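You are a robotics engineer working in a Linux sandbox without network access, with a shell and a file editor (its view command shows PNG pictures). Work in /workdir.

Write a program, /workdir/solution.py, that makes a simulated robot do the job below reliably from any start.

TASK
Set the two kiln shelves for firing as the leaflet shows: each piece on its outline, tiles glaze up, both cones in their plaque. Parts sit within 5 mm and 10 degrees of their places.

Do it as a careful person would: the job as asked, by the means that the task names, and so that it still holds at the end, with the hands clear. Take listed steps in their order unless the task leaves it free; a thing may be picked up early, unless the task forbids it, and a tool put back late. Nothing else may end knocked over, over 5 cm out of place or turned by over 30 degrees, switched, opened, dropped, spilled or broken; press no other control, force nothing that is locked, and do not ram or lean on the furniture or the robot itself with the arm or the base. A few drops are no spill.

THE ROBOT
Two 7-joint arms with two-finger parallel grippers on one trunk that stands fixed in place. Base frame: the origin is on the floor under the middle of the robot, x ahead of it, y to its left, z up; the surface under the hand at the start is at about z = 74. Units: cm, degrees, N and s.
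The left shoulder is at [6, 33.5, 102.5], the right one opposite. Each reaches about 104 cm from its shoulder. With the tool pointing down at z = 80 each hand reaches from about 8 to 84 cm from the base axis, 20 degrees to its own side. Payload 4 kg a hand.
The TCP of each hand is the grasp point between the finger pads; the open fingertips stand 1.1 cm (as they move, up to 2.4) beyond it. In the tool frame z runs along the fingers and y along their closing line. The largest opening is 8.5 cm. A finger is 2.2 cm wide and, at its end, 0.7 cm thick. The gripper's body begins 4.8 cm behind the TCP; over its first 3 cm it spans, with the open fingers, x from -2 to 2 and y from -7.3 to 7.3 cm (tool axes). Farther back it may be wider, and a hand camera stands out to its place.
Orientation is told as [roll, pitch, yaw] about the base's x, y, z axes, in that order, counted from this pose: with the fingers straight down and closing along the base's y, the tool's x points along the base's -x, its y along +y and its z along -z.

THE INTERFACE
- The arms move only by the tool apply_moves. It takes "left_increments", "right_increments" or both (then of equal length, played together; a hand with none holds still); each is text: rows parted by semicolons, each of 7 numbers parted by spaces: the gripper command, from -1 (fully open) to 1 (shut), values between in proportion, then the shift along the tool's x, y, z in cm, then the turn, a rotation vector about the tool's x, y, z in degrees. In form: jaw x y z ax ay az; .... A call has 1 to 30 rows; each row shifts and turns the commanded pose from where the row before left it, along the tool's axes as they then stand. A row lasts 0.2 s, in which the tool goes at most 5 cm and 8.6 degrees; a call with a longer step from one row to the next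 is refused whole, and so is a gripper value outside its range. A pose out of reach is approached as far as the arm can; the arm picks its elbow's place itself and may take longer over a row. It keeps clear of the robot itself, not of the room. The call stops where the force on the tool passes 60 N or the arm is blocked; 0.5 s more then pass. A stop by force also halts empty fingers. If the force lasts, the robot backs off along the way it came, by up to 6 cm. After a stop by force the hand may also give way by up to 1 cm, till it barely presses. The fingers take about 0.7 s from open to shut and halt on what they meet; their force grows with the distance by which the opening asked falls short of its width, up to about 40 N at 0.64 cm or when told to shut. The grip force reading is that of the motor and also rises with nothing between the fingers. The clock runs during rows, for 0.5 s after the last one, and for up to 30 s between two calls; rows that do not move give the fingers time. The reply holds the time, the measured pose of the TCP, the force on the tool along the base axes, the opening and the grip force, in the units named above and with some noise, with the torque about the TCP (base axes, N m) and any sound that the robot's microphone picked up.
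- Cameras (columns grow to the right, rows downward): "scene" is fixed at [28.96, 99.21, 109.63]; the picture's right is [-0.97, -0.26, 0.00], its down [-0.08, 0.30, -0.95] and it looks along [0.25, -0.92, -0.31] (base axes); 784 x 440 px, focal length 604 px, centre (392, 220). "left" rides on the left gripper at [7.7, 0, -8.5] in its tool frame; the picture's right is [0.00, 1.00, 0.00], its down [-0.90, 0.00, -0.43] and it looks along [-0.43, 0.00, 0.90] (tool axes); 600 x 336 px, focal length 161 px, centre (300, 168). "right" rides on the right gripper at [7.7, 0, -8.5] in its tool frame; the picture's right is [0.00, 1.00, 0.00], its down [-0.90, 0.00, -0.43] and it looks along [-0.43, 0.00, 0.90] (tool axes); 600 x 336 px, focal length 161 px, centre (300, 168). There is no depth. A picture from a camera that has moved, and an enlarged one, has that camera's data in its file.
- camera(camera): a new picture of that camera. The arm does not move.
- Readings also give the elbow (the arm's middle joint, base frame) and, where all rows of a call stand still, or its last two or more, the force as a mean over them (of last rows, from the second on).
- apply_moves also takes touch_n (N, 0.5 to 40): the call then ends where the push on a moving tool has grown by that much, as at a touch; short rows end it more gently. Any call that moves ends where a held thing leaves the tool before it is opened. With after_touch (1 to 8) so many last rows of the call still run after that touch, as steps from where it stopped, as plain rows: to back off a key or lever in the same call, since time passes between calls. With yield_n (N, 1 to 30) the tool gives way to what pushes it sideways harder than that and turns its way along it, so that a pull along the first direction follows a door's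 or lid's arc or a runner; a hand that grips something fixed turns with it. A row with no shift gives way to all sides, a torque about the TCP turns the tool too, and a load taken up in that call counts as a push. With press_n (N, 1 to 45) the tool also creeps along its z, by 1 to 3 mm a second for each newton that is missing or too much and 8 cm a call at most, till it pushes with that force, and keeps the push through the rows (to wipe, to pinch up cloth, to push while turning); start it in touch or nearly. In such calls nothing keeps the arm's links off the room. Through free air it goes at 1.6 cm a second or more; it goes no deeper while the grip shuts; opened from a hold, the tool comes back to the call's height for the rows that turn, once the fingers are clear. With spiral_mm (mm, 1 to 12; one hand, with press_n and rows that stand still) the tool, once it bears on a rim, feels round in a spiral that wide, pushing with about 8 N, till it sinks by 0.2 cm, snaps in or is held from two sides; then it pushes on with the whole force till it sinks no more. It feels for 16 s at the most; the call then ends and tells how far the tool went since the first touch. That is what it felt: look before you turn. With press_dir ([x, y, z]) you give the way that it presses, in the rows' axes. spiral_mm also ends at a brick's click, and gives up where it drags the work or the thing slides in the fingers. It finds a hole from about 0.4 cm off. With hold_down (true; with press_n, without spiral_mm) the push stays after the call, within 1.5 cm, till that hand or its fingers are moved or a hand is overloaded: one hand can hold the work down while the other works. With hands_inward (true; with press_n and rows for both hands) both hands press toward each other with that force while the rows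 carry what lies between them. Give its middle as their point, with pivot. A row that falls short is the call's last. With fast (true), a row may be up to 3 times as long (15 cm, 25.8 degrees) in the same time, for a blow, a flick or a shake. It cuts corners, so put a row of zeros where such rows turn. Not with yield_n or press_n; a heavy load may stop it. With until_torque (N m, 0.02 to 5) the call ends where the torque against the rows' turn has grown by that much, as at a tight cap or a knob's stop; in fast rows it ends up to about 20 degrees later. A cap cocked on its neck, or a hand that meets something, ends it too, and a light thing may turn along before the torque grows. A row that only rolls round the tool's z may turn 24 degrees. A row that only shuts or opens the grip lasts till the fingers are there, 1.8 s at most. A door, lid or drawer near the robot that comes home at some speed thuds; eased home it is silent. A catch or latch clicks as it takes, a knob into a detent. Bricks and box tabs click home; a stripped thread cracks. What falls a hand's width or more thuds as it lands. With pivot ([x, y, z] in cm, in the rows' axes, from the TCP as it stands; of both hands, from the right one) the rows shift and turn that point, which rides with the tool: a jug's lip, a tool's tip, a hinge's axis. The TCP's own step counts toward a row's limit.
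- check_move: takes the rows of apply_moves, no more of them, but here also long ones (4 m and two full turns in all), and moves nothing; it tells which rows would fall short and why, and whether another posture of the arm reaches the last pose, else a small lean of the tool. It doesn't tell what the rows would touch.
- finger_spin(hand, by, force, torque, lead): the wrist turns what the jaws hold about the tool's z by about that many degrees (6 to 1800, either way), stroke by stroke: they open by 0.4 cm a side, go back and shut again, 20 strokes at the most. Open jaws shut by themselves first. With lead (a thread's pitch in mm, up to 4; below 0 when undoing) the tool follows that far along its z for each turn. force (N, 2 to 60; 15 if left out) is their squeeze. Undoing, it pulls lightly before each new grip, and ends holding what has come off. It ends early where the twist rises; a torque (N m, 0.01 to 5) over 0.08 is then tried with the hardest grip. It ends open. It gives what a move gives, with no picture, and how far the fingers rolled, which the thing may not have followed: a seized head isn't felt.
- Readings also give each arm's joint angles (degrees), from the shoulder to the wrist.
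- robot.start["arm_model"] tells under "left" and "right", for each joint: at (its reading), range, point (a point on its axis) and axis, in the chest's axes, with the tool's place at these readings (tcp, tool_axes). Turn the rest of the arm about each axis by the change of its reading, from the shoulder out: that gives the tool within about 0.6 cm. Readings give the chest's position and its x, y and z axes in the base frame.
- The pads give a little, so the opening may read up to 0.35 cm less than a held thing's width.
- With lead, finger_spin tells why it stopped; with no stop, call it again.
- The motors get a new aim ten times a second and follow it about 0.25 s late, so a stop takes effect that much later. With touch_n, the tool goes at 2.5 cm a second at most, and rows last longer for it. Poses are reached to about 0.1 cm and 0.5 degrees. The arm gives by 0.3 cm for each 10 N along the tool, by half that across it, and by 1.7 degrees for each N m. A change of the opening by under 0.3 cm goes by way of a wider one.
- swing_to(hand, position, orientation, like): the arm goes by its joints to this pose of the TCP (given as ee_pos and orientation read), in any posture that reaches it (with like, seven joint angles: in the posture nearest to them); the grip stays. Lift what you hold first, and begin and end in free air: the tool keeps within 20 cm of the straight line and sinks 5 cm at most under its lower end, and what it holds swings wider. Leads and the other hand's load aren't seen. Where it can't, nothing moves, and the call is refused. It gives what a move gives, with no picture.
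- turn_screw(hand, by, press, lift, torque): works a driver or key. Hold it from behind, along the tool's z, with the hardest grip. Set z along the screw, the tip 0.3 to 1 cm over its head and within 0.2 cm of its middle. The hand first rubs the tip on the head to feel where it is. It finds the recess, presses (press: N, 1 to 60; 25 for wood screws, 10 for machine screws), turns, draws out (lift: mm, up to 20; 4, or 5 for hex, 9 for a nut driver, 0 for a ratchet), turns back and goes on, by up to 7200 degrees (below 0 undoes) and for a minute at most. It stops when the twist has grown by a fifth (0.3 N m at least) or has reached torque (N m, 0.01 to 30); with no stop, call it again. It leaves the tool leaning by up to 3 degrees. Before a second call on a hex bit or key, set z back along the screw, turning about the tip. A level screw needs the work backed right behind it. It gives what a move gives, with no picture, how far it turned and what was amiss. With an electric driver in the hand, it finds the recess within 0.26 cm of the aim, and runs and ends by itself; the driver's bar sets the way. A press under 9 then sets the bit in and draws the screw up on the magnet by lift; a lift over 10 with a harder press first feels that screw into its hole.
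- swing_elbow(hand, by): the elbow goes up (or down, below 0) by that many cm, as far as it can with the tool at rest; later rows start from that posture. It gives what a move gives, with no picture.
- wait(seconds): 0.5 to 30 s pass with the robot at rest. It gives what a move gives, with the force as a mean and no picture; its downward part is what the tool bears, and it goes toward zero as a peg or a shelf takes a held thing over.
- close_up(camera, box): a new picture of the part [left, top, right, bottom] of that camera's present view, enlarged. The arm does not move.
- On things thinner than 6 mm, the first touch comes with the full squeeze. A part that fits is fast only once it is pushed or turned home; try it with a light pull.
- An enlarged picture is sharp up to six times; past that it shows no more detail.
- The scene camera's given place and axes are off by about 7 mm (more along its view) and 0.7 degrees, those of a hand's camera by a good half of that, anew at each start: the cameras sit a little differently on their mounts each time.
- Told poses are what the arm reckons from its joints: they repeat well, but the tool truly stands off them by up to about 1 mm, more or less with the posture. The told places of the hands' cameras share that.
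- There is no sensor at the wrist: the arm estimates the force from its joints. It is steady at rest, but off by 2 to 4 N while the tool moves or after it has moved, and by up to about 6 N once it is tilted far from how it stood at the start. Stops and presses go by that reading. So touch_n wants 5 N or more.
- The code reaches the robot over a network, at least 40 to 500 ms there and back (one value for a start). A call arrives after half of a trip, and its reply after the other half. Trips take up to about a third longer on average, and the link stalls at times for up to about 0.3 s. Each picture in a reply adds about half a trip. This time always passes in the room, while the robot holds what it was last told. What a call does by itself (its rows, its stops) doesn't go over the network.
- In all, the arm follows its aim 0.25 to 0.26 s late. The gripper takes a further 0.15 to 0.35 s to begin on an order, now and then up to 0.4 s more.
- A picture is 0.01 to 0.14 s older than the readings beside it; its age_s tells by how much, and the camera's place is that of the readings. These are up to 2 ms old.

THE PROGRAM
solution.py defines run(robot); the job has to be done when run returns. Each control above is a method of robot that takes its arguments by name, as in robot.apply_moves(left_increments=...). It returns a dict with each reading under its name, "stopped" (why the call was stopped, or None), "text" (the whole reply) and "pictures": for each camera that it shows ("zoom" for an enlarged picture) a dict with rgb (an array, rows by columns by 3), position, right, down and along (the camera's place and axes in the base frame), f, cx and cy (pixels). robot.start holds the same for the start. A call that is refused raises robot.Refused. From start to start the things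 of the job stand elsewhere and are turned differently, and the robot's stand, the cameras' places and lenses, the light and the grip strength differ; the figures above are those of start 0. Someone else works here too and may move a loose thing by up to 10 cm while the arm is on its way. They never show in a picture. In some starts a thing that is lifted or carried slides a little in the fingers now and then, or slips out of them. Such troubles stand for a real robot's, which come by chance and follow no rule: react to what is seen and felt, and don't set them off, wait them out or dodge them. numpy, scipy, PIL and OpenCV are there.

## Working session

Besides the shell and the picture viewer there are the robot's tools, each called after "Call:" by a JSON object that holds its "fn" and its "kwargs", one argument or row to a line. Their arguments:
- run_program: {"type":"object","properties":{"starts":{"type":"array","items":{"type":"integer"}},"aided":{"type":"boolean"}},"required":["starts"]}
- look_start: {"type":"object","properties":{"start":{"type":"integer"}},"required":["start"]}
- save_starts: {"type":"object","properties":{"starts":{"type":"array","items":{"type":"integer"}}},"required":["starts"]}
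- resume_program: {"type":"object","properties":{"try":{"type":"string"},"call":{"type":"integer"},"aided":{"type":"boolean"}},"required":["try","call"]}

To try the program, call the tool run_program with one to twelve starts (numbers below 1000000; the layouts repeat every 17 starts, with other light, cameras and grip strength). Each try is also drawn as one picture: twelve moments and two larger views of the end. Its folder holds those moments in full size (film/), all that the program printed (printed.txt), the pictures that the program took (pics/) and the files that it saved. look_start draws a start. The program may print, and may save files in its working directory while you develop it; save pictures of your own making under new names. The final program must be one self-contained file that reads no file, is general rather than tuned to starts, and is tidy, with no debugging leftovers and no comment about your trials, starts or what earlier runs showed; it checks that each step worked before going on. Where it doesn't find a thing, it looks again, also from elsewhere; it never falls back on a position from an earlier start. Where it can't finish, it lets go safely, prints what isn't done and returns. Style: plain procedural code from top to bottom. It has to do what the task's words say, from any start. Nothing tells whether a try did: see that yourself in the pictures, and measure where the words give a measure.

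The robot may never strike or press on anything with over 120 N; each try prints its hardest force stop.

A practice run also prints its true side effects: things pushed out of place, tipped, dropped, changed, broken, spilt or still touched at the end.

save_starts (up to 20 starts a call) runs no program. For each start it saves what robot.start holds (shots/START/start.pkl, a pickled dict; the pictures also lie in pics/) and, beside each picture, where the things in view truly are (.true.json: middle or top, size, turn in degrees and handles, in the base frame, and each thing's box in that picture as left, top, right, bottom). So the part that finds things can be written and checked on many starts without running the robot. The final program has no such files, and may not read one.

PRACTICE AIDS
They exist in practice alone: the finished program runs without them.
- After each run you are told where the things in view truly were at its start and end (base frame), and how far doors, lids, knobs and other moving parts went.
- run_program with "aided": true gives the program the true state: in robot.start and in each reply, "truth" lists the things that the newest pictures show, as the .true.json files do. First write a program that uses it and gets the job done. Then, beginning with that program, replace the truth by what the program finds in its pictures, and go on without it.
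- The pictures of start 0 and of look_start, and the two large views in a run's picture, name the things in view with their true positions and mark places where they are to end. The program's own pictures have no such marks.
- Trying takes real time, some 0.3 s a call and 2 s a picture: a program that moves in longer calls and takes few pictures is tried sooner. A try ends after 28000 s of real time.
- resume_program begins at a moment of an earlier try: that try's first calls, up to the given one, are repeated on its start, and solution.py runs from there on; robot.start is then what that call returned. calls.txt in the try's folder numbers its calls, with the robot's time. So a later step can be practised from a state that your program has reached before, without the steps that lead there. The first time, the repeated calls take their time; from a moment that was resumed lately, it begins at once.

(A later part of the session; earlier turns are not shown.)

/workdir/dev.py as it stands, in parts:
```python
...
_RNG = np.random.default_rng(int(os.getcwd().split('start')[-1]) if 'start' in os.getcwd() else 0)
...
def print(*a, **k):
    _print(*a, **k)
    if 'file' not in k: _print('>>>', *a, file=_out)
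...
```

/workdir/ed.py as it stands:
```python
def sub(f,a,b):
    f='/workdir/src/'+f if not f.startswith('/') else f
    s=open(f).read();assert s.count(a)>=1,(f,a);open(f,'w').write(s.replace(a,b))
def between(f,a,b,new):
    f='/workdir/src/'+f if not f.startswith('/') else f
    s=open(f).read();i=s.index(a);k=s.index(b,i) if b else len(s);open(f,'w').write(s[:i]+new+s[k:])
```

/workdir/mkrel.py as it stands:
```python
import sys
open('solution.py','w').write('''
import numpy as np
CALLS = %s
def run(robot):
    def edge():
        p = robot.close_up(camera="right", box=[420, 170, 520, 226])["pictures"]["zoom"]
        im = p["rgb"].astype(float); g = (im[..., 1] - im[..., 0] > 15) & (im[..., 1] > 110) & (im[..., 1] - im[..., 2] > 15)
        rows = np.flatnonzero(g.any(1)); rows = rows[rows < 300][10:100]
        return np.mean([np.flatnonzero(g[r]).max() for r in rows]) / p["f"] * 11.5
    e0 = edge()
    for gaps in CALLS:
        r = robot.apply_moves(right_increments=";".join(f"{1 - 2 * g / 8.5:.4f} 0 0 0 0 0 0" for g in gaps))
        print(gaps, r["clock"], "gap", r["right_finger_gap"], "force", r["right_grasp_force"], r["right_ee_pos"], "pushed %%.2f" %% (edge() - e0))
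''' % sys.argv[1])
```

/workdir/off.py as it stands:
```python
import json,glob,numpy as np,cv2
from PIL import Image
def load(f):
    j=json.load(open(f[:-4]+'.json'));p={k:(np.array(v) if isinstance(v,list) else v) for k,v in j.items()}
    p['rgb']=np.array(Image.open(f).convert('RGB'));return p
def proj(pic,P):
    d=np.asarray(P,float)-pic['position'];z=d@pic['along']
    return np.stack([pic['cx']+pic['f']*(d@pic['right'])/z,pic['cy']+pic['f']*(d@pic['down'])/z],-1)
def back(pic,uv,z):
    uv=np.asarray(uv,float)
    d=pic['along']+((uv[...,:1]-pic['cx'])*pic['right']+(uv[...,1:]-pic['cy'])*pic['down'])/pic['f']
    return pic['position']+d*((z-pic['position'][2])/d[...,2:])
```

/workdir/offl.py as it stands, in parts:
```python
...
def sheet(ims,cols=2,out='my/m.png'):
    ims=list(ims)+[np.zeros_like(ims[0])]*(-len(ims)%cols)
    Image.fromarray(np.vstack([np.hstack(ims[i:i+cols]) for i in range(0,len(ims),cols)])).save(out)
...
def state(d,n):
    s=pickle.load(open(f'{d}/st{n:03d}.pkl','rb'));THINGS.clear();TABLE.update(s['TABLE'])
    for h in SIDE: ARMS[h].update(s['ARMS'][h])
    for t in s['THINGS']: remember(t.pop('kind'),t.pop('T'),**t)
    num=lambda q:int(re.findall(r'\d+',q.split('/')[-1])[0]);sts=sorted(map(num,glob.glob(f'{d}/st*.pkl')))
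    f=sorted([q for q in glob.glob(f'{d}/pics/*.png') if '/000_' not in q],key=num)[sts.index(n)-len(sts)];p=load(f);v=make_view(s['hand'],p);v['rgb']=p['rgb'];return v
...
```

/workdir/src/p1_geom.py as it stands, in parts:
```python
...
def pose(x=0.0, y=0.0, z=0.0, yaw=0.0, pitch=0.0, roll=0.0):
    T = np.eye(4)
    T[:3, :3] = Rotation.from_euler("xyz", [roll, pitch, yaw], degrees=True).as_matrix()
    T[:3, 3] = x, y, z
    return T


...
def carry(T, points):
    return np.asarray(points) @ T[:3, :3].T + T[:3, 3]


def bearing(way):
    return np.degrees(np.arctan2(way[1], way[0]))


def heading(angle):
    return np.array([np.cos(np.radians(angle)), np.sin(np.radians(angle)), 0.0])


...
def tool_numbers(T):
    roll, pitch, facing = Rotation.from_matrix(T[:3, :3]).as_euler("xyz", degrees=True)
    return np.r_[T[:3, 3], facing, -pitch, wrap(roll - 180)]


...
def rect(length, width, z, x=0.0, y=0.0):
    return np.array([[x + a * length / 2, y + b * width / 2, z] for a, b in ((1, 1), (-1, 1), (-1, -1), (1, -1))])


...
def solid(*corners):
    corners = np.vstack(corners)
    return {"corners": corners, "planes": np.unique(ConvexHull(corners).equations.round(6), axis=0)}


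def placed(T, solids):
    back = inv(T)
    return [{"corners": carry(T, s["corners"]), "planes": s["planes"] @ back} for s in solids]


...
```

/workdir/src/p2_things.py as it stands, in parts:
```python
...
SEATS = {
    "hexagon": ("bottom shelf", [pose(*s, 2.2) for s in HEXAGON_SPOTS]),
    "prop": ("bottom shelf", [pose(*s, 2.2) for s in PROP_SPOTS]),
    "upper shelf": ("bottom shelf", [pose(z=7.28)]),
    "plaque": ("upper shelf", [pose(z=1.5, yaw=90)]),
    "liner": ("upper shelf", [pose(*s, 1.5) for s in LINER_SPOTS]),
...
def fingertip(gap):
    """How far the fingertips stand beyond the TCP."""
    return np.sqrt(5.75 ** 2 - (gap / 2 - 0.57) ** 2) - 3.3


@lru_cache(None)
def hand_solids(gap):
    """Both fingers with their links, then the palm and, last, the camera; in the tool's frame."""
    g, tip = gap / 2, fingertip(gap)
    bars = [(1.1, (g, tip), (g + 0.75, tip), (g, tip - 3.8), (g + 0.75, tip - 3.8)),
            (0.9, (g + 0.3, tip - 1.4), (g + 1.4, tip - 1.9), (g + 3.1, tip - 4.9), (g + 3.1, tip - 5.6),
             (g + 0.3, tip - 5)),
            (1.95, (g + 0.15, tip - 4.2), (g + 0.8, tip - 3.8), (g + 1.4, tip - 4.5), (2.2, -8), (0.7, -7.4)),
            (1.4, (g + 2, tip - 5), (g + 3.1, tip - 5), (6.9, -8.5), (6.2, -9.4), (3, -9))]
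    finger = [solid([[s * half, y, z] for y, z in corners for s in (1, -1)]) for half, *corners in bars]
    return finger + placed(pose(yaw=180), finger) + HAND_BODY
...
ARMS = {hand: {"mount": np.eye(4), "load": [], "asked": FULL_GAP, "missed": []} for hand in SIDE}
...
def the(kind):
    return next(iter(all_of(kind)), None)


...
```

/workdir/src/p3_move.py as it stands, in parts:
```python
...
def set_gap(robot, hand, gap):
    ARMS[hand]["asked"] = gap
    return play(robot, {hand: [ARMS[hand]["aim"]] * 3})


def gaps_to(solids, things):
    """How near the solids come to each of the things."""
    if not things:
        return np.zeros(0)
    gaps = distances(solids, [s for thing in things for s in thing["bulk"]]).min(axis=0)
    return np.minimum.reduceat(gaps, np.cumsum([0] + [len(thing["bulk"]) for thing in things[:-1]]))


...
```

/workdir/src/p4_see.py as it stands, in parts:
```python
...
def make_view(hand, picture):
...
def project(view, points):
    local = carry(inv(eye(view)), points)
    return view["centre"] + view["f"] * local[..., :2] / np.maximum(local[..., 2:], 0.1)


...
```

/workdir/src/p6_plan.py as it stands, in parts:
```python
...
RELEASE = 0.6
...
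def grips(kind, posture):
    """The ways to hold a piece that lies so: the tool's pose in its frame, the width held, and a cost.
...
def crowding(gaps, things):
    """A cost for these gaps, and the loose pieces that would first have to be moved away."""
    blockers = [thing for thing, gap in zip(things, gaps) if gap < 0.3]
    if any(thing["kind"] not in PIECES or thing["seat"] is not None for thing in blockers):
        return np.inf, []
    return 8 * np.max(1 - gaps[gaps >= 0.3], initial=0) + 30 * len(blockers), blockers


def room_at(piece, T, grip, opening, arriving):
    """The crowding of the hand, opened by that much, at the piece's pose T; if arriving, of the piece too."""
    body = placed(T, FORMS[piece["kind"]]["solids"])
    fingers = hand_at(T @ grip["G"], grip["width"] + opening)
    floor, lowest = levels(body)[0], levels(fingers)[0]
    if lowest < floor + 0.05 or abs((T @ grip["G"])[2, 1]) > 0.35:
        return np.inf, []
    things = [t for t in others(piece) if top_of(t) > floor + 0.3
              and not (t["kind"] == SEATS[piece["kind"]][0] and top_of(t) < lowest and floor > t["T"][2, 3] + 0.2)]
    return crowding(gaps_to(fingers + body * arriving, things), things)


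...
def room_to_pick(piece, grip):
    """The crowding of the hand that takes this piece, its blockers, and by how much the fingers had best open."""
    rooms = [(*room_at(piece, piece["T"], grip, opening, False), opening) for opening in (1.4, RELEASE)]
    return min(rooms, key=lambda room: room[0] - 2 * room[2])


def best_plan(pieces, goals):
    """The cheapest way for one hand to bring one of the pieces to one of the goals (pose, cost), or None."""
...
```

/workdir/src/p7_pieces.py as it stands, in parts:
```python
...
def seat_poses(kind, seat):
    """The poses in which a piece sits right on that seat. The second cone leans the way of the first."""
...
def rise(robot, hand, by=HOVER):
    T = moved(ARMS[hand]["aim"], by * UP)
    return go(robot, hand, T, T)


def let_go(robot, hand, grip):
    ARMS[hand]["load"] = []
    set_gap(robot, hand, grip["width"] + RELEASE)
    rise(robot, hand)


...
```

View /workdir/my/m.png

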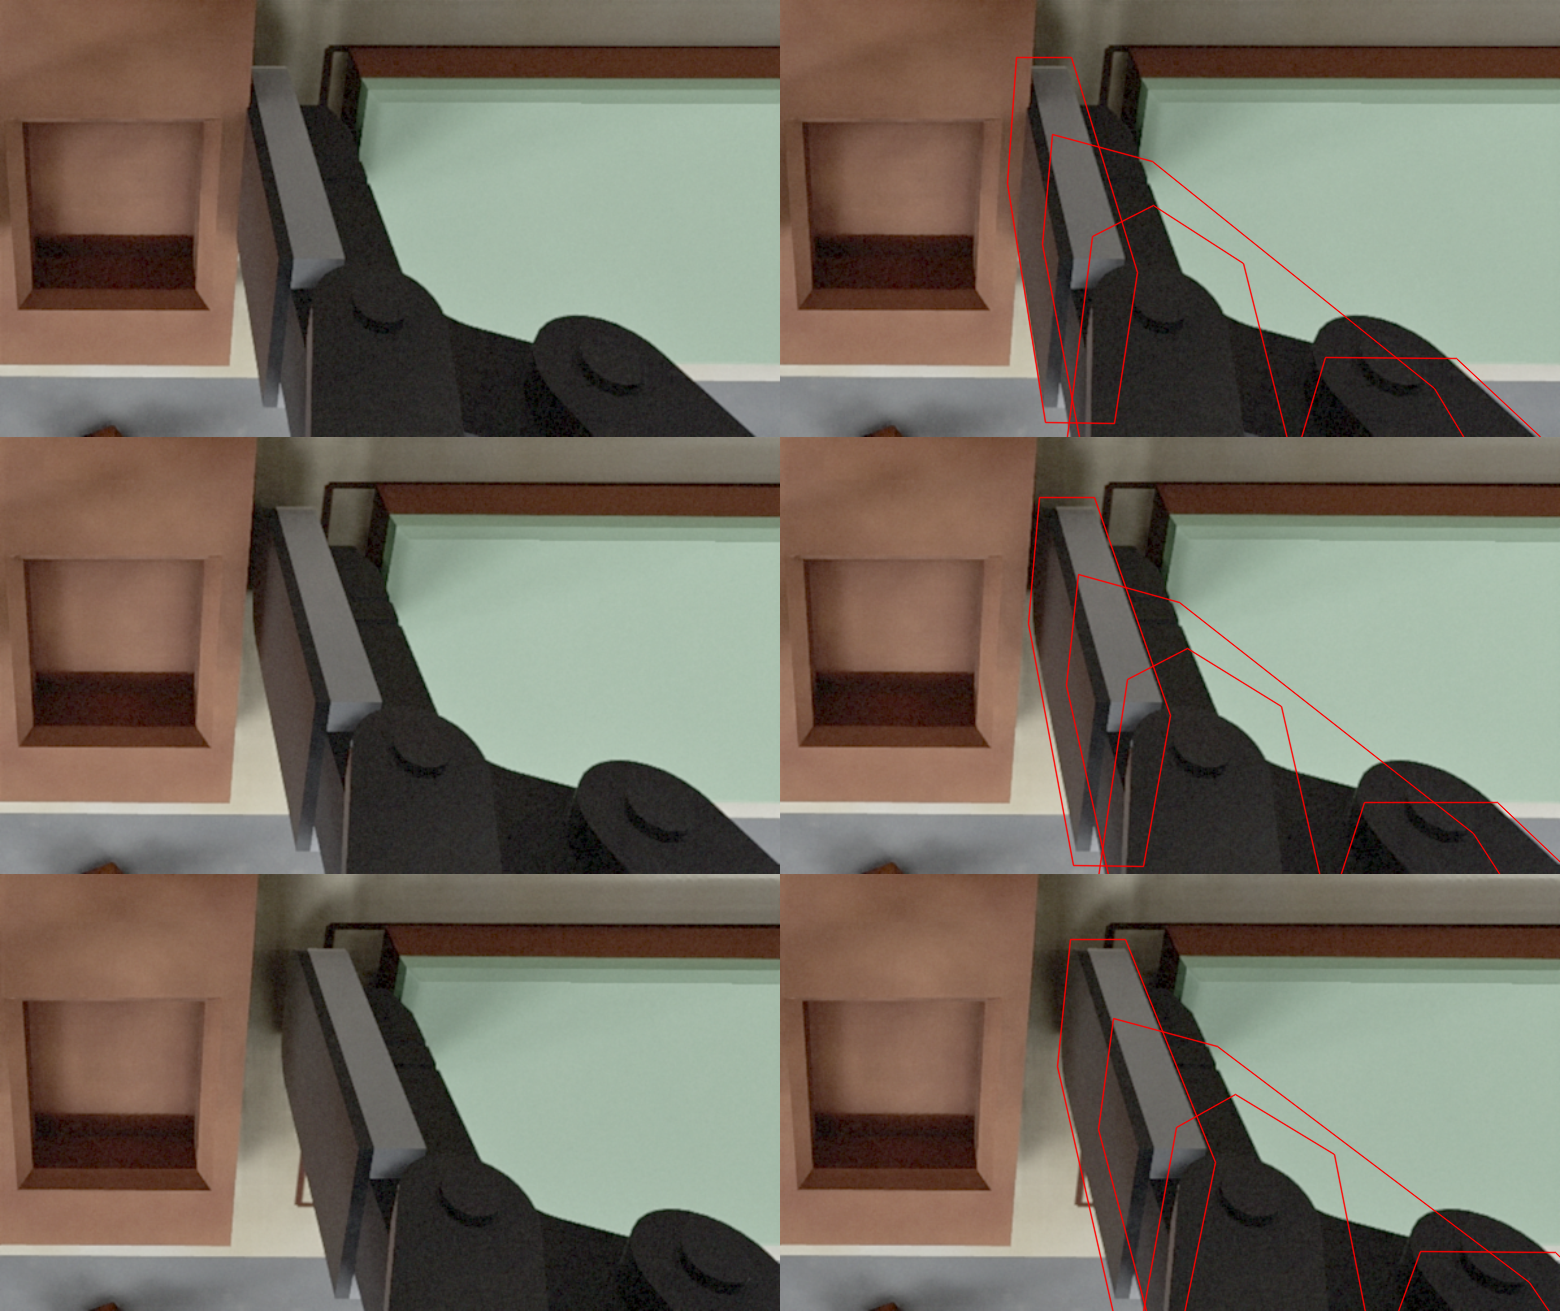

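```bash
cd /workdir; python3 mkrel.py '[[2.6,3.0,3.4,3.8,3.8]]'; cat > t30.py <<'E'
from offl import *
v0=state('runs/044_start60',412)
fs=sorted(glob.glob('runs/048_start60/pics/*zoom*.png'))[-6:]
ims=[]
for f,gap in zip(fs[::2],(3.39,4.03,4.81)):
    p=load(f);ARMS['right']['gap']=gap;v=make_view('right',p);im=(255*(p['rgb']/255.)**0.5).astype(np.uint8)
    k=2.6;im=cv2.resize(im,None,fx=k,fy=k)
    g,tip=gap/2,fingertip(gap);A=ARMS['right']['at']
    pad=np.array([[1.1,g,tip],[1.1,g+.75,tip],[1.1,g+.75,tip-3.8],[1.1,g,tip-3.8]])
    sh=np.array([0,0.07,0.0])
    cv2.polylines(im,[(project(v,carry(A,pad+sh))*k).astype(np.int32)],True,(255,0,0),1,cv2.LINE_AA)
    for half,c in ((.65,(0,255,0)),):
        rib=np.array([[half,g,tip-.1],[half,g+.95,tip-.1],[half,g+1.3,tip-.7],[half,g+1.3,tip-3.8]])
        cv2.polylines(im,[(project(v,carry(A,rib+sh))*k).astype(np.int32)],False,c,1,cv2.LINE_AA)
    ims+=[im[40:700,430:1000]]
sheet(ims,3)
E
python3 t30.py
```

```text
(no output)
```

Call:
{"fn": "resume_program", "kwargs": {
  "try": "044_start60",
  "call": 414
}}

```text
start 60: the program ran to its end; ended at 653 s after 3 calls; force stops 0; side effects: none; picture: runs/049_start60/film.png
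truly, at the start (base frame, cm): bottom shelf middle [56.7, -8.7, 75.1], turned -89.0 degrees; upper shelf middle [53.8, 25.8, 78.2], turned -97.0 degrees; small hexagon middle [54.3, -29.3, 74.5], turned -42.0 degrees; small hexagon middle [44.7, -33.0, 74.5], turned -1.0 degrees; small hexagon middle [65.1, -29.8, 74.5], turned -146.0 degrees; small hexagon middle [37.0, -15.7, 74.5], turned 173.0 degrees; small hexagon middle [53.3, -43.5, 74.5], turned 101.0 degrees; small hexagon middle [64.4, -48.3, 74.5], turned -73.0 degrees; small hexagon middle [90.5, -24.1, 74.5], turned -32.0 degrees; small hexagon middle [75.0, -26.5, 74.5], turned -132.0 degrees; shelf prop middle [74.0, -38.8, 76.5], turned -174.0 degrees; shelf prop middle [71.5, -0.9, 76.5], turned 142.0 degrees; shelf prop middle [75.4, 5.4, 76.5], turned 94.0 degrees; shelf prop middle [68.5, 14.3, 76.5], turned 35.0 degrees; small oblong middle [36.3, 24.4, 74.5], turned -9.0 degrees; short liner middle [71.5, 25.8, 74.5], turned 71.0 degrees
truly, at the end (base frame, cm): bottom shelf middle [56.7, -8.7, 75.1], turned -89.0 degrees; upper shelf middle [56.6, -8.8, 82.0], turned -89.0 degrees; small hexagon middle [50.0, -3.1, 76.7], turned 91.0 degrees; small hexagon middle [63.4, -2.9, 76.7], turned -30.0 degrees; small hexagon middle [63.6, -14.4, 76.7], turned -89.0 degrees; small hexagon middle [50.1, -14.7, 76.7], turned -89.0 degrees; small oblong middle [60.0, -0.6, 83.3], turned 91.0 degrees; short liner middle [52.4, -0.6, 83.3], turned -88.0 degrees; witness cone middle [34.1, -8.9, 77.1], turned 120.0 degrees; small oblong middle [53.4, -17.7, 83.3], turned -89.0 degrees; short liner middle [61.1, -17.0, 83.3], turned 91.0 degrees; witness cone middle [34.0, 9.0, 77.1], turned 150.0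 degrees; cone plaque middle [56.6, -8.9, 83.4], turned -89.0 degrees; wooden rest middle [53.9, 25.9, 75.7], turned -97.0 degrees; leaflet middle [89.7, 5.0, 87.3], turned -90.0 degrees
[2.6, 3.0, 3.4, 3.8, 3.8] 652.5 gap 3.83 force 0.0 [54.61, -9.05, 85.25] pushed 0.36
```

View /workdir/my/m.png

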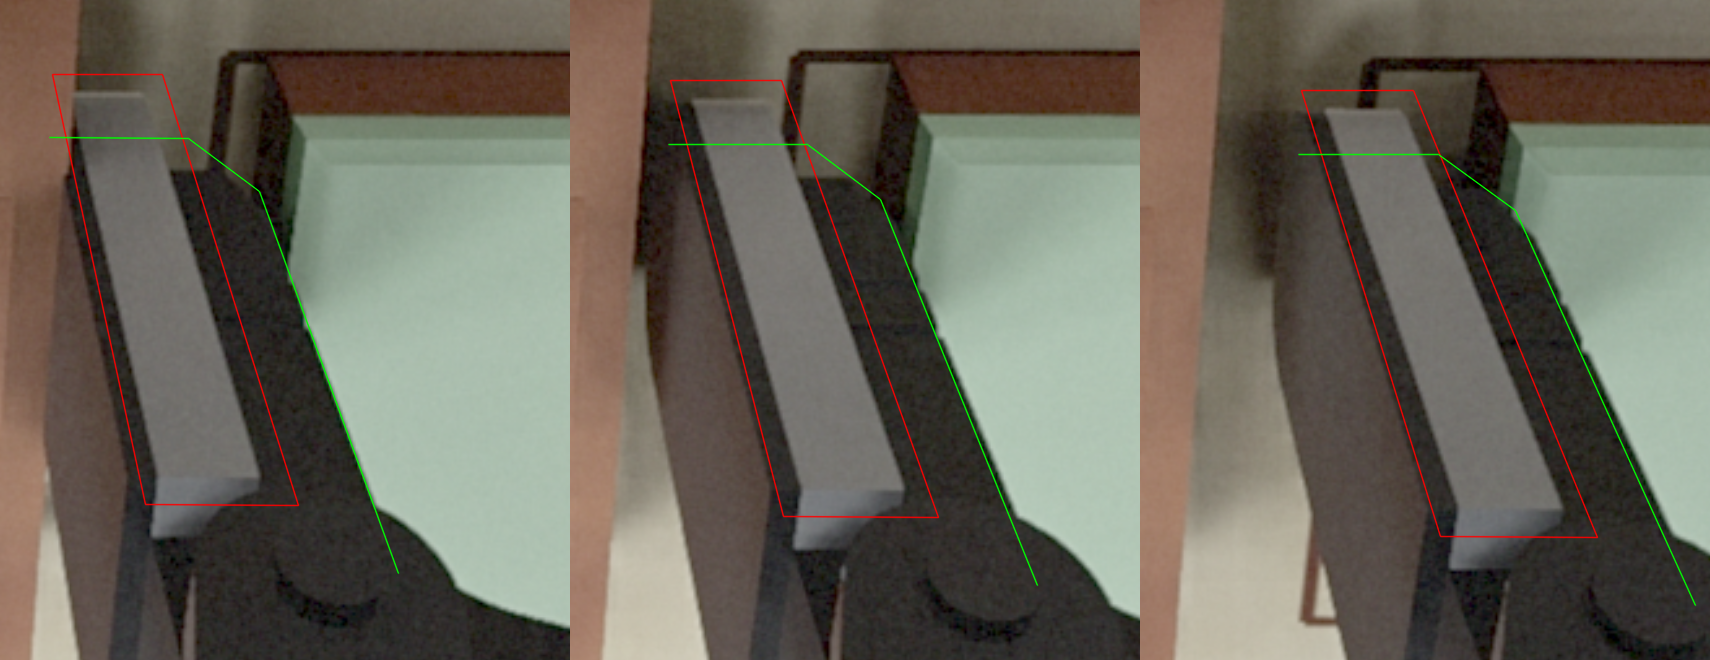

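```bash
cd /workdir; python3 mkrel.py '[[3.05]*3,[3.74]*3,[2.2]*3,[3.74]*3,[2.2]*3,[3.85]*3]'; cat src/p5_find.py | sed -n '/^def screens_for/,/^def study/p'; sed -n '/^def study/,$p' src/p5_find.py
```

```text
def screens_for(thing):
    return solids_of(t for t in others(thing) if not t["lost"] and top_of(t) > foot_of(thing) + 0.5)


def measure(view, thing, screens=()):
    """Fit a known thing to its edges in this view. Tells whether they are there."""
    T, share = refine_finely([view], thing["kind"], thing["T"], [*screens, *screens_for(thing)])
    LOG.append(("measure " + thing["kind"], T[:3, 3].round(2), np.round([*apart(T, thing["T"]), share], 2)))
    if share > 0.5:
        set_pose_with_load(thing, T)
        thing["range"] = range_to(view, T)
    return share > 0.5


def study(view):
def study(view):
    """Bring what is known up to date with this picture."""
    sort_colours(view)
    doubt_shelves(view)
    doubt_pieces(view)
    find_pieces(view)
    return view
```

Call:
{"fn": "resume_program", "kwargs": {
  "try": "044_start60",
  "call": 414
}}

```text
start 60: the program ran to its end; ended at 659 s after 13 calls; force stops 0; side effects: none; picture: runs/050_start60/film.png
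truly, at the start (base frame, cm): bottom shelf middle [56.7, -8.7, 75.1], turned -89.0 degrees; upper shelf middle [53.8, 25.8, 78.2], turned -97.0 degrees; small hexagon middle [54.3, -29.3, 74.5], turned -42.0 degrees; small hexagon middle [44.7, -33.0, 74.5], turned -1.0 degrees; small hexagon middle [65.1, -29.8, 74.5], turned -146.0 degrees; small hexagon middle [37.0, -15.7, 74.5], turned 173.0 degrees; small hexagon middle [53.3, -43.5, 74.5], turned 101.0 degrees; small hexagon middle [64.4, -48.3, 74.5], turned -73.0 degrees; small hexagon middle [90.5, -24.1, 74.5], turned -32.0 degrees; small hexagon middle [75.0, -26.5, 74.5], turned -132.0 degrees; shelf prop middle [74.0, -38.8, 76.5], turned -174.0 degrees; shelf prop middle [71.5, -0.9, 76.5], turned 142.0 degrees; shelf prop middle [75.4, 5.4, 76.5], turned 94.0 degrees; shelf prop middle [68.5, 14.3, 76.5], turned 35.0 degrees; small oblong middle [36.3, 24.4, 74.5], turned -9.0 degrees; short liner middle [71.5, 25.8, 74.5], turned 71.0 degrees
truly, at the end (base frame, cm): bottom shelf middle [56.7, -8.7, 75.1], turned -89.0 degrees; upper shelf middle [56.6, -8.8, 82.0], turned -89.0 degrees; small hexagon middle [50.0, -3.1, 76.7], turned 91.0 degrees; small hexagon middle [63.4, -2.9, 76.7], turned -30.0 degrees; small hexagon middle [63.6, -14.4, 76.7], turned -89.0 degrees; small hexagon middle [50.1, -14.7, 76.7], turned -89.0 degrees; small oblong middle [60.0, -0.5, 83.3], turned 91.0 degrees; short liner middle [52.4, -0.6, 83.3], turned -88.0 degrees; witness cone middle [34.1, -8.9, 77.1], turned 120.0 degrees; small oblong middle [53.4, -17.8, 83.3], turned -89.0 degrees; short liner middle [61.1, -17.0, 83.3], turned 91.0 degrees; witness cone middle [34.0, 9.0, 77.1], turned 150.0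 degrees; cone plaque middle [56.6, -8.9, 83.4], turned -89.0 degrees; wooden rest middle [53.9, 25.9, 75.7], turned -97.0 degrees; leaflet middle [89.7, 5.0, 87.3], turned -90.0 degrees
[3.05, 3.05, 3.05] 651.5 gap 3.39 force 10.3 [54.62, -9.05, 85.25] pushed 0.00
[3.74, 3.74, 3.74] 652.7 gap 3.77 force 0.1 [54.62, -9.06, 85.25] pushed 0.24
[2.2, 2.2, 2.2] 654.4 gap 3.39 force 31.0 [54.62, -9.05, 85.25] pushed 0.23
[3.74, 3.74, 3.74] 656.0 gap 3.71 force 0.0 [54.62, -9.03, 85.16] pushed 0.54
[2.2, 2.2, 2.2] 657.6 gap 3.39 force 30.6 [54.62, -9.03, 85.17] pushed 0.52
[3.85, 3.85, 3.85] 659.3 gap 3.83 force 0.1 [54.62, -9.03, 85.18] pushed 0.52
```

```bash
cd /workdir; python3 mkrel.py '[[3.0]*3,[4.0]*3,[2.2]*3,[2.9]*3,[4.0]*3,[2.2]*3,[2.9]*3+[4.0]*3,[2.2]*3,[2.7]*3,[4.0]*3]'
```

```text
(no output)
```

Call:
{"fn": "resume_program", "kwargs": {
  "try": "044_start60",
  "call": 414
}}

```text
start 60: the program ran to its end; ended at 666 s after 21 calls; force stops 0; side effects: none; picture: runs/051_start60/film.png
truly, at the start (base frame, cm): bottom shelf middle [56.7, -8.7, 75.1], turned -89.0 degrees; upper shelf middle [53.8, 25.8, 78.2], turned -97.0 degrees; small hexagon middle [54.3, -29.3, 74.5], turned -42.0 degrees; small hexagon middle [44.7, -33.0, 74.5], turned -1.0 degrees; small hexagon middle [65.1, -29.8, 74.5], turned -146.0 degrees; small hexagon middle [37.0, -15.7, 74.5], turned 173.0 degrees; small hexagon middle [53.3, -43.5, 74.5], turned 101.0 degrees; small hexagon middle [64.4, -48.3, 74.5], turned -73.0 degrees; small hexagon middle [90.5, -24.1, 74.5], turned -32.0 degrees; small hexagon middle [75.0, -26.5, 74.5], turned -132.0 degrees; shelf prop middle [74.0, -38.8, 76.5], turned -174.0 degrees; shelf prop middle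 [71.5, -0.9, 76.5], turned 142.0 degrees; shelf prop middle [75.4, 5.4, 76.5], turned 94.0 degrees; shelf prop middle [68.5, 14.3, 76.5], turned 35.0 degrees; small oblong middle [36.3, 24.4, 74.5], turned -9.0 degrees; short liner middle [71.5, 25.8, 74.5], turned 71.0 degrees
truly, at the end (base frame, cm): bottom shelf middle [56.7, -8.7, 75.1], turned -89.0 degrees; upper shelf middle [56.6, -8.8, 82.0], turned -89.0 degrees; small hexagon middle [50.0, -3.1, 76.7], turned 91.0 degrees; small hexagon middle [63.4, -2.9, 76.7], turned -30.0 degrees; small hexagon middle [63.6, -14.4, 76.7], turned -89.0 degrees; small hexagon middle [50.1, -14.7, 76.7], turned -89.0 degrees; small oblong middle [60.0, -0.6, 83.3], turned 91.0 degrees; short liner middle [52.4, -0.6, 83.3], turned -88.0 degrees; witness cone middle [34.1, -8.9, 77.1], turned 120.0 degrees; small oblong middle [53.4, -17.7, 83.3], turned -89.0 degrees; short liner middle [61.1, -17.0, 83.3], turned 91.0 degrees; witness cone middle [34.0, 9.0, 77.1], turned 150.0 degrees; cone plaque middle [56.6, -8.9, 83.4], turned -89.0 degrees; wooden rest middle [53.9, 25.9, 75.7], turned -97.0 degrees; leaflet middle [89.7, 5.0, 87.3], turned -90.0 degrees
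[3.0, 3.0, 3.0] 651.5 gap 3.39 force 13.2 [54.62, -9.05, 85.25] pushed 0.00
[4.0, 4.0, 4.0] 653.1 gap 4.03 force 0.1 [54.62, -9.05, 85.25] pushed 0.21
[2.2, 2.2, 2.2] 654.7 gap 3.39 force 31.0 [54.62, -9.05, 85.25] pushed 0.22
[2.9, 2.9, 2.9] 656.0 gap 3.39 force 16.3 [54.62, -9.05, 85.25] pushed 0.22
[4.0, 4.0, 4.0] 657.4 gap 4.03 force 0.1 [54.62, -9.05, 85.25] pushed 0.21
[2.2, 2.2, 2.2] 659.2 gap 3.39 force 30.8 [54.62, -9.05, 85.25] pushed 0.22
[2.9, 2.9, 2.9, 4.0, 4.0, 4.0] 661.7 gap 4.03 force 0.1 [54.62, -9.05, 85.25] pushed 0.35
[2.2, 2.2, 2.2] 663.3 gap 3.39 force 30.7 [54.62, -9.04, 85.25] pushed 0.34
[2.7, 2.7, 2.7] 664.5 gap 3.39 force 18.7 [54.62, -9.04, 85.25] pushed 0.35
[4.0, 4.0, 4.0] 666.1 gap 4.03 force 0.0 [54.62, -9.05, 85.26] pushed 0.35
```

```bash
cd /workdir; cp dev_044.py solution.py; sed -n '/^def solid/,$p' src/p1_geom.py; grep -n "hand_at\|hand_solids\|let_go" src/*.py; for s in 51 59 60 61; do grep -B7 "not where" runs/044_start$s/log.txt | grep "apply_moves\|plan" | cut -c1-200; echo; done
```

```text
def solid(*corners):
    corners = np.vstack(corners)
    return {"corners": corners, "planes": np.unique(ConvexHull(corners).equations.round(6), axis=0)}


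def placed(T, solids):
    back = inv(T)
    return [{"corners": carry(T, s["corners"]), "planes": s["planes"] @ back} for s in solids]


def levels(solids):
    """The lowest and the highest z of the solids."""
    z = np.concatenate([s["corners"][:, 2] for s in solids])
    return z.min(), z.max()


def beyond_faces(solids, targets):
    """For each pair, how far the target lies outside the solid's face that parts them best."""
    planes = np.vstack([s["planes"] for s in solids])
    heights = planes[:, :3] @ np.vstack([s["corners"] for s in targets]).T + planes[:, 3:]
    least = np.minimum.reduceat(heights, np.cumsum([0] + [len(s["corners"]) for s in targets[:-1]]), axis=1)
    return np.maximum.reduceat(least, np.cumsum([0] + [len(s["planes"]) for s in solids[:-1]]), axis=0)


def distances(solids, targets):
    """The gap between each pair of solids: exact where it is small, else a lower bound."""
    gaps = np.maximum(beyond_faces(solids, targets), beyond_faces(targets, solids).T)
    for i, k in zip(*np.nonzero(gaps < 1.5)):
        links = (solids[i]["corners"][:, None] - targets[k]["corners"]).reshape(-1, 3)
        mix = nnls(np.vstack([links.T, np.ones(len(links))]), np.r_[0, 0, 0, 1.0], maxiter=1000)[0]
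        gaps[i, k] = norm(mix @ links) / mix.sum()
    return gaps


src/p2_things.py:131:def hand_solids(gap):
src/p2_things.py:143:def hand_at(T, gap):
src/p2_things.py:144:    return placed(T, hand_solids(round(min(gap, FULL_GAP), 1)))
src/p3_move.py:118:        body, load = hand_at(T, gap), placed(T, ARMS[hand]["load"])
src/p4_see.py:8:    hands = [s for a in ARMS.values() for s in hand_at(a["at"], a["gap"])[:-1 if a is arm else None]]
src/p6_plan.py:49:    fingers = hand_at(T @ grip["G"], grip["width"] + opening)
src/p6_plan.py:134:        hands = [swept(hand_at(g["G"], g["width"] + 0.5), -HOVER * g["G"][:3, 2]) for g in (given, taken)]
src/p6_plan.py:240:        if cost < np.inf and crowding(gaps_to(hand_at(start, hold["gap"]), above), above)[0] < np.inf:
src/p6_plan.py:255:            near, blockers = crowding(gaps_to(swept(hand_at(plan["start"], plan["gap"]), plan["pull"]), above), above)
src/p7_pieces.py:178:def let_go(robot, hand, grip):
src/p7_pieces.py:231:    let_go(robot, hand, grip)
src/p7_pieces.py:305:            let_go(robot, hand, grip)
src/p7_pieces.py:324:    let_go(robot, hand, grip)
src/p8_shelf.py:48:            near, blockers = crowding(gaps_to([s for T in spots for s in hand_at(T, hold["gap"])], things), things)
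src/p8_shelf.py:71:        hands = (hand_at(plan[hand]["G"], plan[hand]["gap"]) for hand in SIDE)
src/p8_shelf.py:126:    beside = [s for hand in SIDE for s in hand_at(held_at(shelf["T"], plan[hand], -STANDOFF), plan[hand]["gap"])]
  plan 0.01s hexagon 1 ('right', [87.4, -44.6, 74.0], [-0.3, 0.5, 2.5, -60.0, 22.0, 0.0], 1.4, [64.8, -20.4, 76.2], np.float64(8.6), [])
140 apply_moves  263.9 right n6 [86.83, -44.42, 76.33] [0.0, 21.8, 161.1] gap 6.47 F[0.9, 0.5, -0.5] j[-2, 74, 20, 34, -17, 52, -7]  
141 apply_moves  265.9 right n3 [86.87, -44.44, 76.51] [0.0, 21.9, 161.1] gap 3.89 F[0.5, -0.7, 0.5] j[-2, 74, 20, 34, -17, 52, -8]  

  plan 0.04s hexagon 1 ('right', [38.3, -24.9, 73.9], [0.0, 0.0, 2.2, -60.0, -0.0, 0.0], 1.4, [59.9, -9.5, 76.1], np.float64(2.8), [])
69 apply_moves  138.5 right n6 [38.29, -24.9, 76.1] [0.3, -0.1, 166.8] gap 6.48 F[-1.0, -1.7, 1.3] j[17, 35, 4, 128, -7, 18, -20]  
70 apply_moves  140.6 right n3 [38.33, -24.88, 76.27] [0.0, 0.0, 166.9] gap 3.88 F[-0.8, -1.1, 2.8] j[17, 34, 4, 128, -7, 18, -20]  

  plan 0.04s liner 1 ('left', [71.6, 25.8, 74.0], [0.0, 0.0, 2.6, 0.0, -0.0, 0.0], 1.4, [52.4, -0.6, 82.8], np.float64(2.6), [])
270 apply_moves  421.0 left n6 [71.64, 25.75, 76.52] [0.1, -0.1, -109.2] gap 3.36 F[0.8, -0.2, 0.3] j[15, 65, 23, 53, -23, 66, -65]  
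271 apply_moves  422.5 left n3 [71.64, 25.75, 76.52] [0.1, -0.1, -109.2] gap 0.72 F[1.3, -0.2, 0.3] j[15, 65, 23, 53, -23, 66, -65]  

  plan 0.03s hexagon 1 ('right', [58.9, -37.3, 74.0], [0.0, 0.0, 2.2, 0.0, -0.0, 0.0], 1.4, [47.6, -15.8, 76.2], np.float64(1.3), [])
42 apply_moves  88.2 right n6 [58.93, -37.31, 76.17] [0.1, 0.0, 170.4] gap 6.53 F[1.8, 0.7, 0.4] j[8, 50, 21, 89, -23, 46, 13]  
43 apply_moves  90.0 right n3 [58.95, -37.32, 76.24] [0.1, 0.0, 170.4] gap 3.92 F[1.7, 2.1, 1.4] j[8, 50, 21, 89, -23, 46, 13]  
```

```bash
cd /workdir; sed -n '/^def doubt_pieces/,/^def screens_for/p' src/p5_find.py; sed -n '/^def plan_tow/,$p' src/p6_plan.py
```

```text
def doubt_pieces(view):
    """Mark the pieces that are not where they were; measure those that are nearer than before."""
    uncovered = [t for t in THINGS if t["kind"] in PIECES and floor_at(t["T"][:3, 3]) < t["T"][2, 3] + 4]
    for piece in [t for t in uncovered if not t["astray"] and range_to(view, t["T"]) < 50]:
        signs = evidence(view, piece["kind"], foot_of(piece), others(piece))
        plain, coloured = agreement(view, piece["kind"], piece["T"], signs)
        if plain > 0.5:
            piece["lost"] = coloured < 0.5 and (piece["T"][2, 3] > TABLE["z"] + 1 or
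                                                refine([view], piece["kind"], piece["T"], screens_for(piece))[1] < 0.85)
        if plain > 0.7 and not piece["lost"] and range_to(view, piece["T"]) < 0.8 * piece["range"]:
            measure(view, piece)


def doubt_shelves(view):
    """Mark a shelf that is in plain view but whose edges are not where they were."""
    for shelf in [s for s in shelves() if range_to(view, s["T"]) < 40]:
        if in_sight(view, carry(shelf["T"], FORMS[shelf["kind"]]["points"]), screens_for(shelf)).mean() > 0.6:
            shelf["lost"] = fit_shelf([view], shelf["kind"], shelf["T"], screens_for(shelf)) is None
            LOG.append(("shelf lost", shelf["kind"])) if shelf["lost"] else 0


def find_pieces(view):
    """Add the pieces that the picture shows and that are not yet known."""
    for kind, floor in product([kind for kind in PIECES if empty_seats([kind])], floors()):
        known = [t for t in THINGS if not t["lost"]]
        signs = evidence(view, kind, floor, known)
        for area, pixel in patches(signs > 0):
            T = pose(*cast(view, pixel, floor + 1) - UP)
            if area < 30 or range_to(view, T) > 55 or abs(T[1, 3]) > 68 or abs(floor_at(T[:3, 3]) - floor) > 0.1:
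                continue
            if 0.3 < area / max(silhouette(view, kind, T).sum(), 1) < 3.5:
                T = fit_piece(view, kind, pixel, floor, signs, known)
                if T is not None:
                    lost = [t for t in all_of(kind) if t["lost"]]
                    forget(*sorted(lost, key=lambda t: apart(t["T"], T)[0])[:1])
                    known.append(remember(kind, T, range=range_to(view, T)))
                    signs = evidence(view, kind, floor, known)


def screens_for(thing):
def plan_tow(piece):
    """How to draw a piece that no hand can lift along the table to where one can, or None."""
    above = [t for t in others(piece) if top_of(t) > foot_of(piece) + 0.3]
    slides, options = {}, []
    for hold, hand in product([*drags(piece), *pinches(piece)], SIDE):
        start = hold["start"]
        cost = hold["cost"] + arm_cost(hand, start)
        if cost < np.inf and crowding(gaps_to(hand_at(start, hold["gap"]), above), above)[0] < np.inf:
            for way, length in product(range(0, 360, 30), (2, 4, 7, 11, 16)):
                pull, key = heading(way) * length, (hold["askew"], way, length)
                if key not in slides:
                    slides[key] = slide(piece, hold["askew"], pull, above)
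                end, onward, blockers = slides[key]
                if onward < np.inf:
                    options.append({**hold, "hand": hand, "pull": pull, "end": end, "blockers": blockers,
                                    "sites": [start[:3, 3], end[:3, 3]], "cost": cost + onward})
    best, least = None, np.inf
    for plan in sorted(options, key=lambda plan: plan["cost"])[:1000]:
        if plan["cost"] >= least:
            break
        cost = plan["cost"] + arm_cost(plan["hand"], moved(plan["start"], plan["pull"]))
        if cost < least:
            near, blockers = crowding(gaps_to(swept(hand_at(plan["start"], plan["gap"]), plan["pull"]), above), above)
            if cost + near < least:
                best, least = {**plan, "blockers": plan["blockers"] + blockers, "cost": cost + near}, cost + near
    return best
```

```bash
cd /workdir; python3 - <<'E'
from ed import *
sub('p2_things.py','''def hand_at(T, gap):
''','''@lru_cache(None)
def finger_ribs(gap):
    """The narrow, rounded ribs on the backs of the fingertips; in the tool's frame."""
    sections = [rect(1.3, thick, fingertip(gap) - back, 0, (gap + thick) / 2)
                for thick, back in ((0.9, 0.2), (1.3, 0.7), (1.3, 2))]
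    return [solid(*sections), *placed(pose(yaw=180), [solid(*sections)])]


def hand_at(T, gap):
''')
sub('p6_plan.py','''    return crowding(gaps_to(fingers + body * arriving, things), things)
''','''    cost, blockers = crowding(gaps_to(fingers + body * arriving, things), things)
    # A rib at most nudges a neighbour, so it makes a grip dear but does not rule it out.
    ribs = placed(T @ grip["G"], finger_ribs(grip["width"] + opening))
    return cost + 32 * np.max(0.5 - gaps_to(ribs, things), initial=0), blockers
''')
sub('p7_pieces.py','''    ARMS[hand]["load"] = []
    set_gap(robot, hand, grip["width"] + RELEASE)
''','''    """Ease the squeeze first, since the fingers spring wide from a hard one; then open and rise."""
    ARMS[hand]["load"] = []
    set_gap(robot, hand, ARMS[hand]["gap"] - 0.45)
    set_gap(robot, hand, grip["width"] + RELEASE)
''')
E
cat > x30.py <<'E'
for _k,(_lo,_hi) in dict(hexagon=(.35,.55),prop=(.4,.7),plaque=(.4,.7),liner=(.4,1.0),oblong=(.4,1.0)).items():
    for _i,_T in enumerate(SEATS[_k][1]):
        _a=_RNG.uniform(0,360)
        if _k in('liner','oblong','plaque') and _RNG.random()<.7: _a=_RNG.choice([0,180])+_RNG.normal()*8
        if _k=='hexagon': _a=bearing(_T[:3,3])+_RNG.uniform(-100,100)
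        SEATS[_k][1][_i]=_T@pose(*(heading(_a)*_RNG.uniform(_lo,_hi)))
pickle.dump(SEATS,open('seats.pkl','wb'))
E
./build.sh x30.py; python3 lint.py | head; cat > t31.py <<'E'
from offl import *
v=state('runs/044_start60',407);P=the('plaque');goals=[(T,0) for T in seat_poses('plaque',0)]
for g in grips('plaque','upright'):
    if g['cost']<2.1: print(tool_numbers(g['G']).round(1),room_to_pick(P,g)[::2],room_at(P,goals[0][0],g,RELEASE,True)[0])
p=best_plan([P],goals);print(tool_numbers(p['grip']['G']).round(1),p['opening'],p['cost'])
E
python3 t31.py
```

```text
2151 solution.py
unused globals ['traceback', 'copy', '_resume']
undefined in through {'pace'}
undefined in go {'pace'}
undefined in _p {'_out'}
undefined in print {'_print', '_out'}
undefined in run {'_Robot', '_run'}
unused in _resume {'robot'}
[ 0.   0.   2.5  0.  -0.   0. ] (np.float64(21.20357303097763), 0.6) 11.16604604766969
[ 2.   0.   2.5  0.  -0.   0. ] (np.float64(21.186899719800472), 0.6) 19.180442758356598
[-2.   0.   2.5  0.  -0.   0. ] (np.float64(16.140489710414634), 0.6) 20.710395860832193
[-0.4  0.   2.6  0.  12.   0. ] (np.float64(21.028762113276375), 0.6) 9.5259551457504
[  0.   -0.    2.5 180.   -0.    0. ] (np.float64(21.203573030977637), 0.6) 11.16604604766968
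[ -2.   -0.    2.5 180.   -0.    0. ] (np.float64(16.140489710414624), 0.6) 20.71039586083219
[  2.   -0.    2.5 180.   -0.    0. ] (np.float64(21.186899719800472), 0.6) 19.180442758356595
[  0.4  -0.    2.6 180.   12.    0. ] (np.float64(21.203573030977633), 0.6) 12.124044501546548
[ 0.   0.   2.5  0.  -0.   0. ] 0.6 33.3839746812923
```

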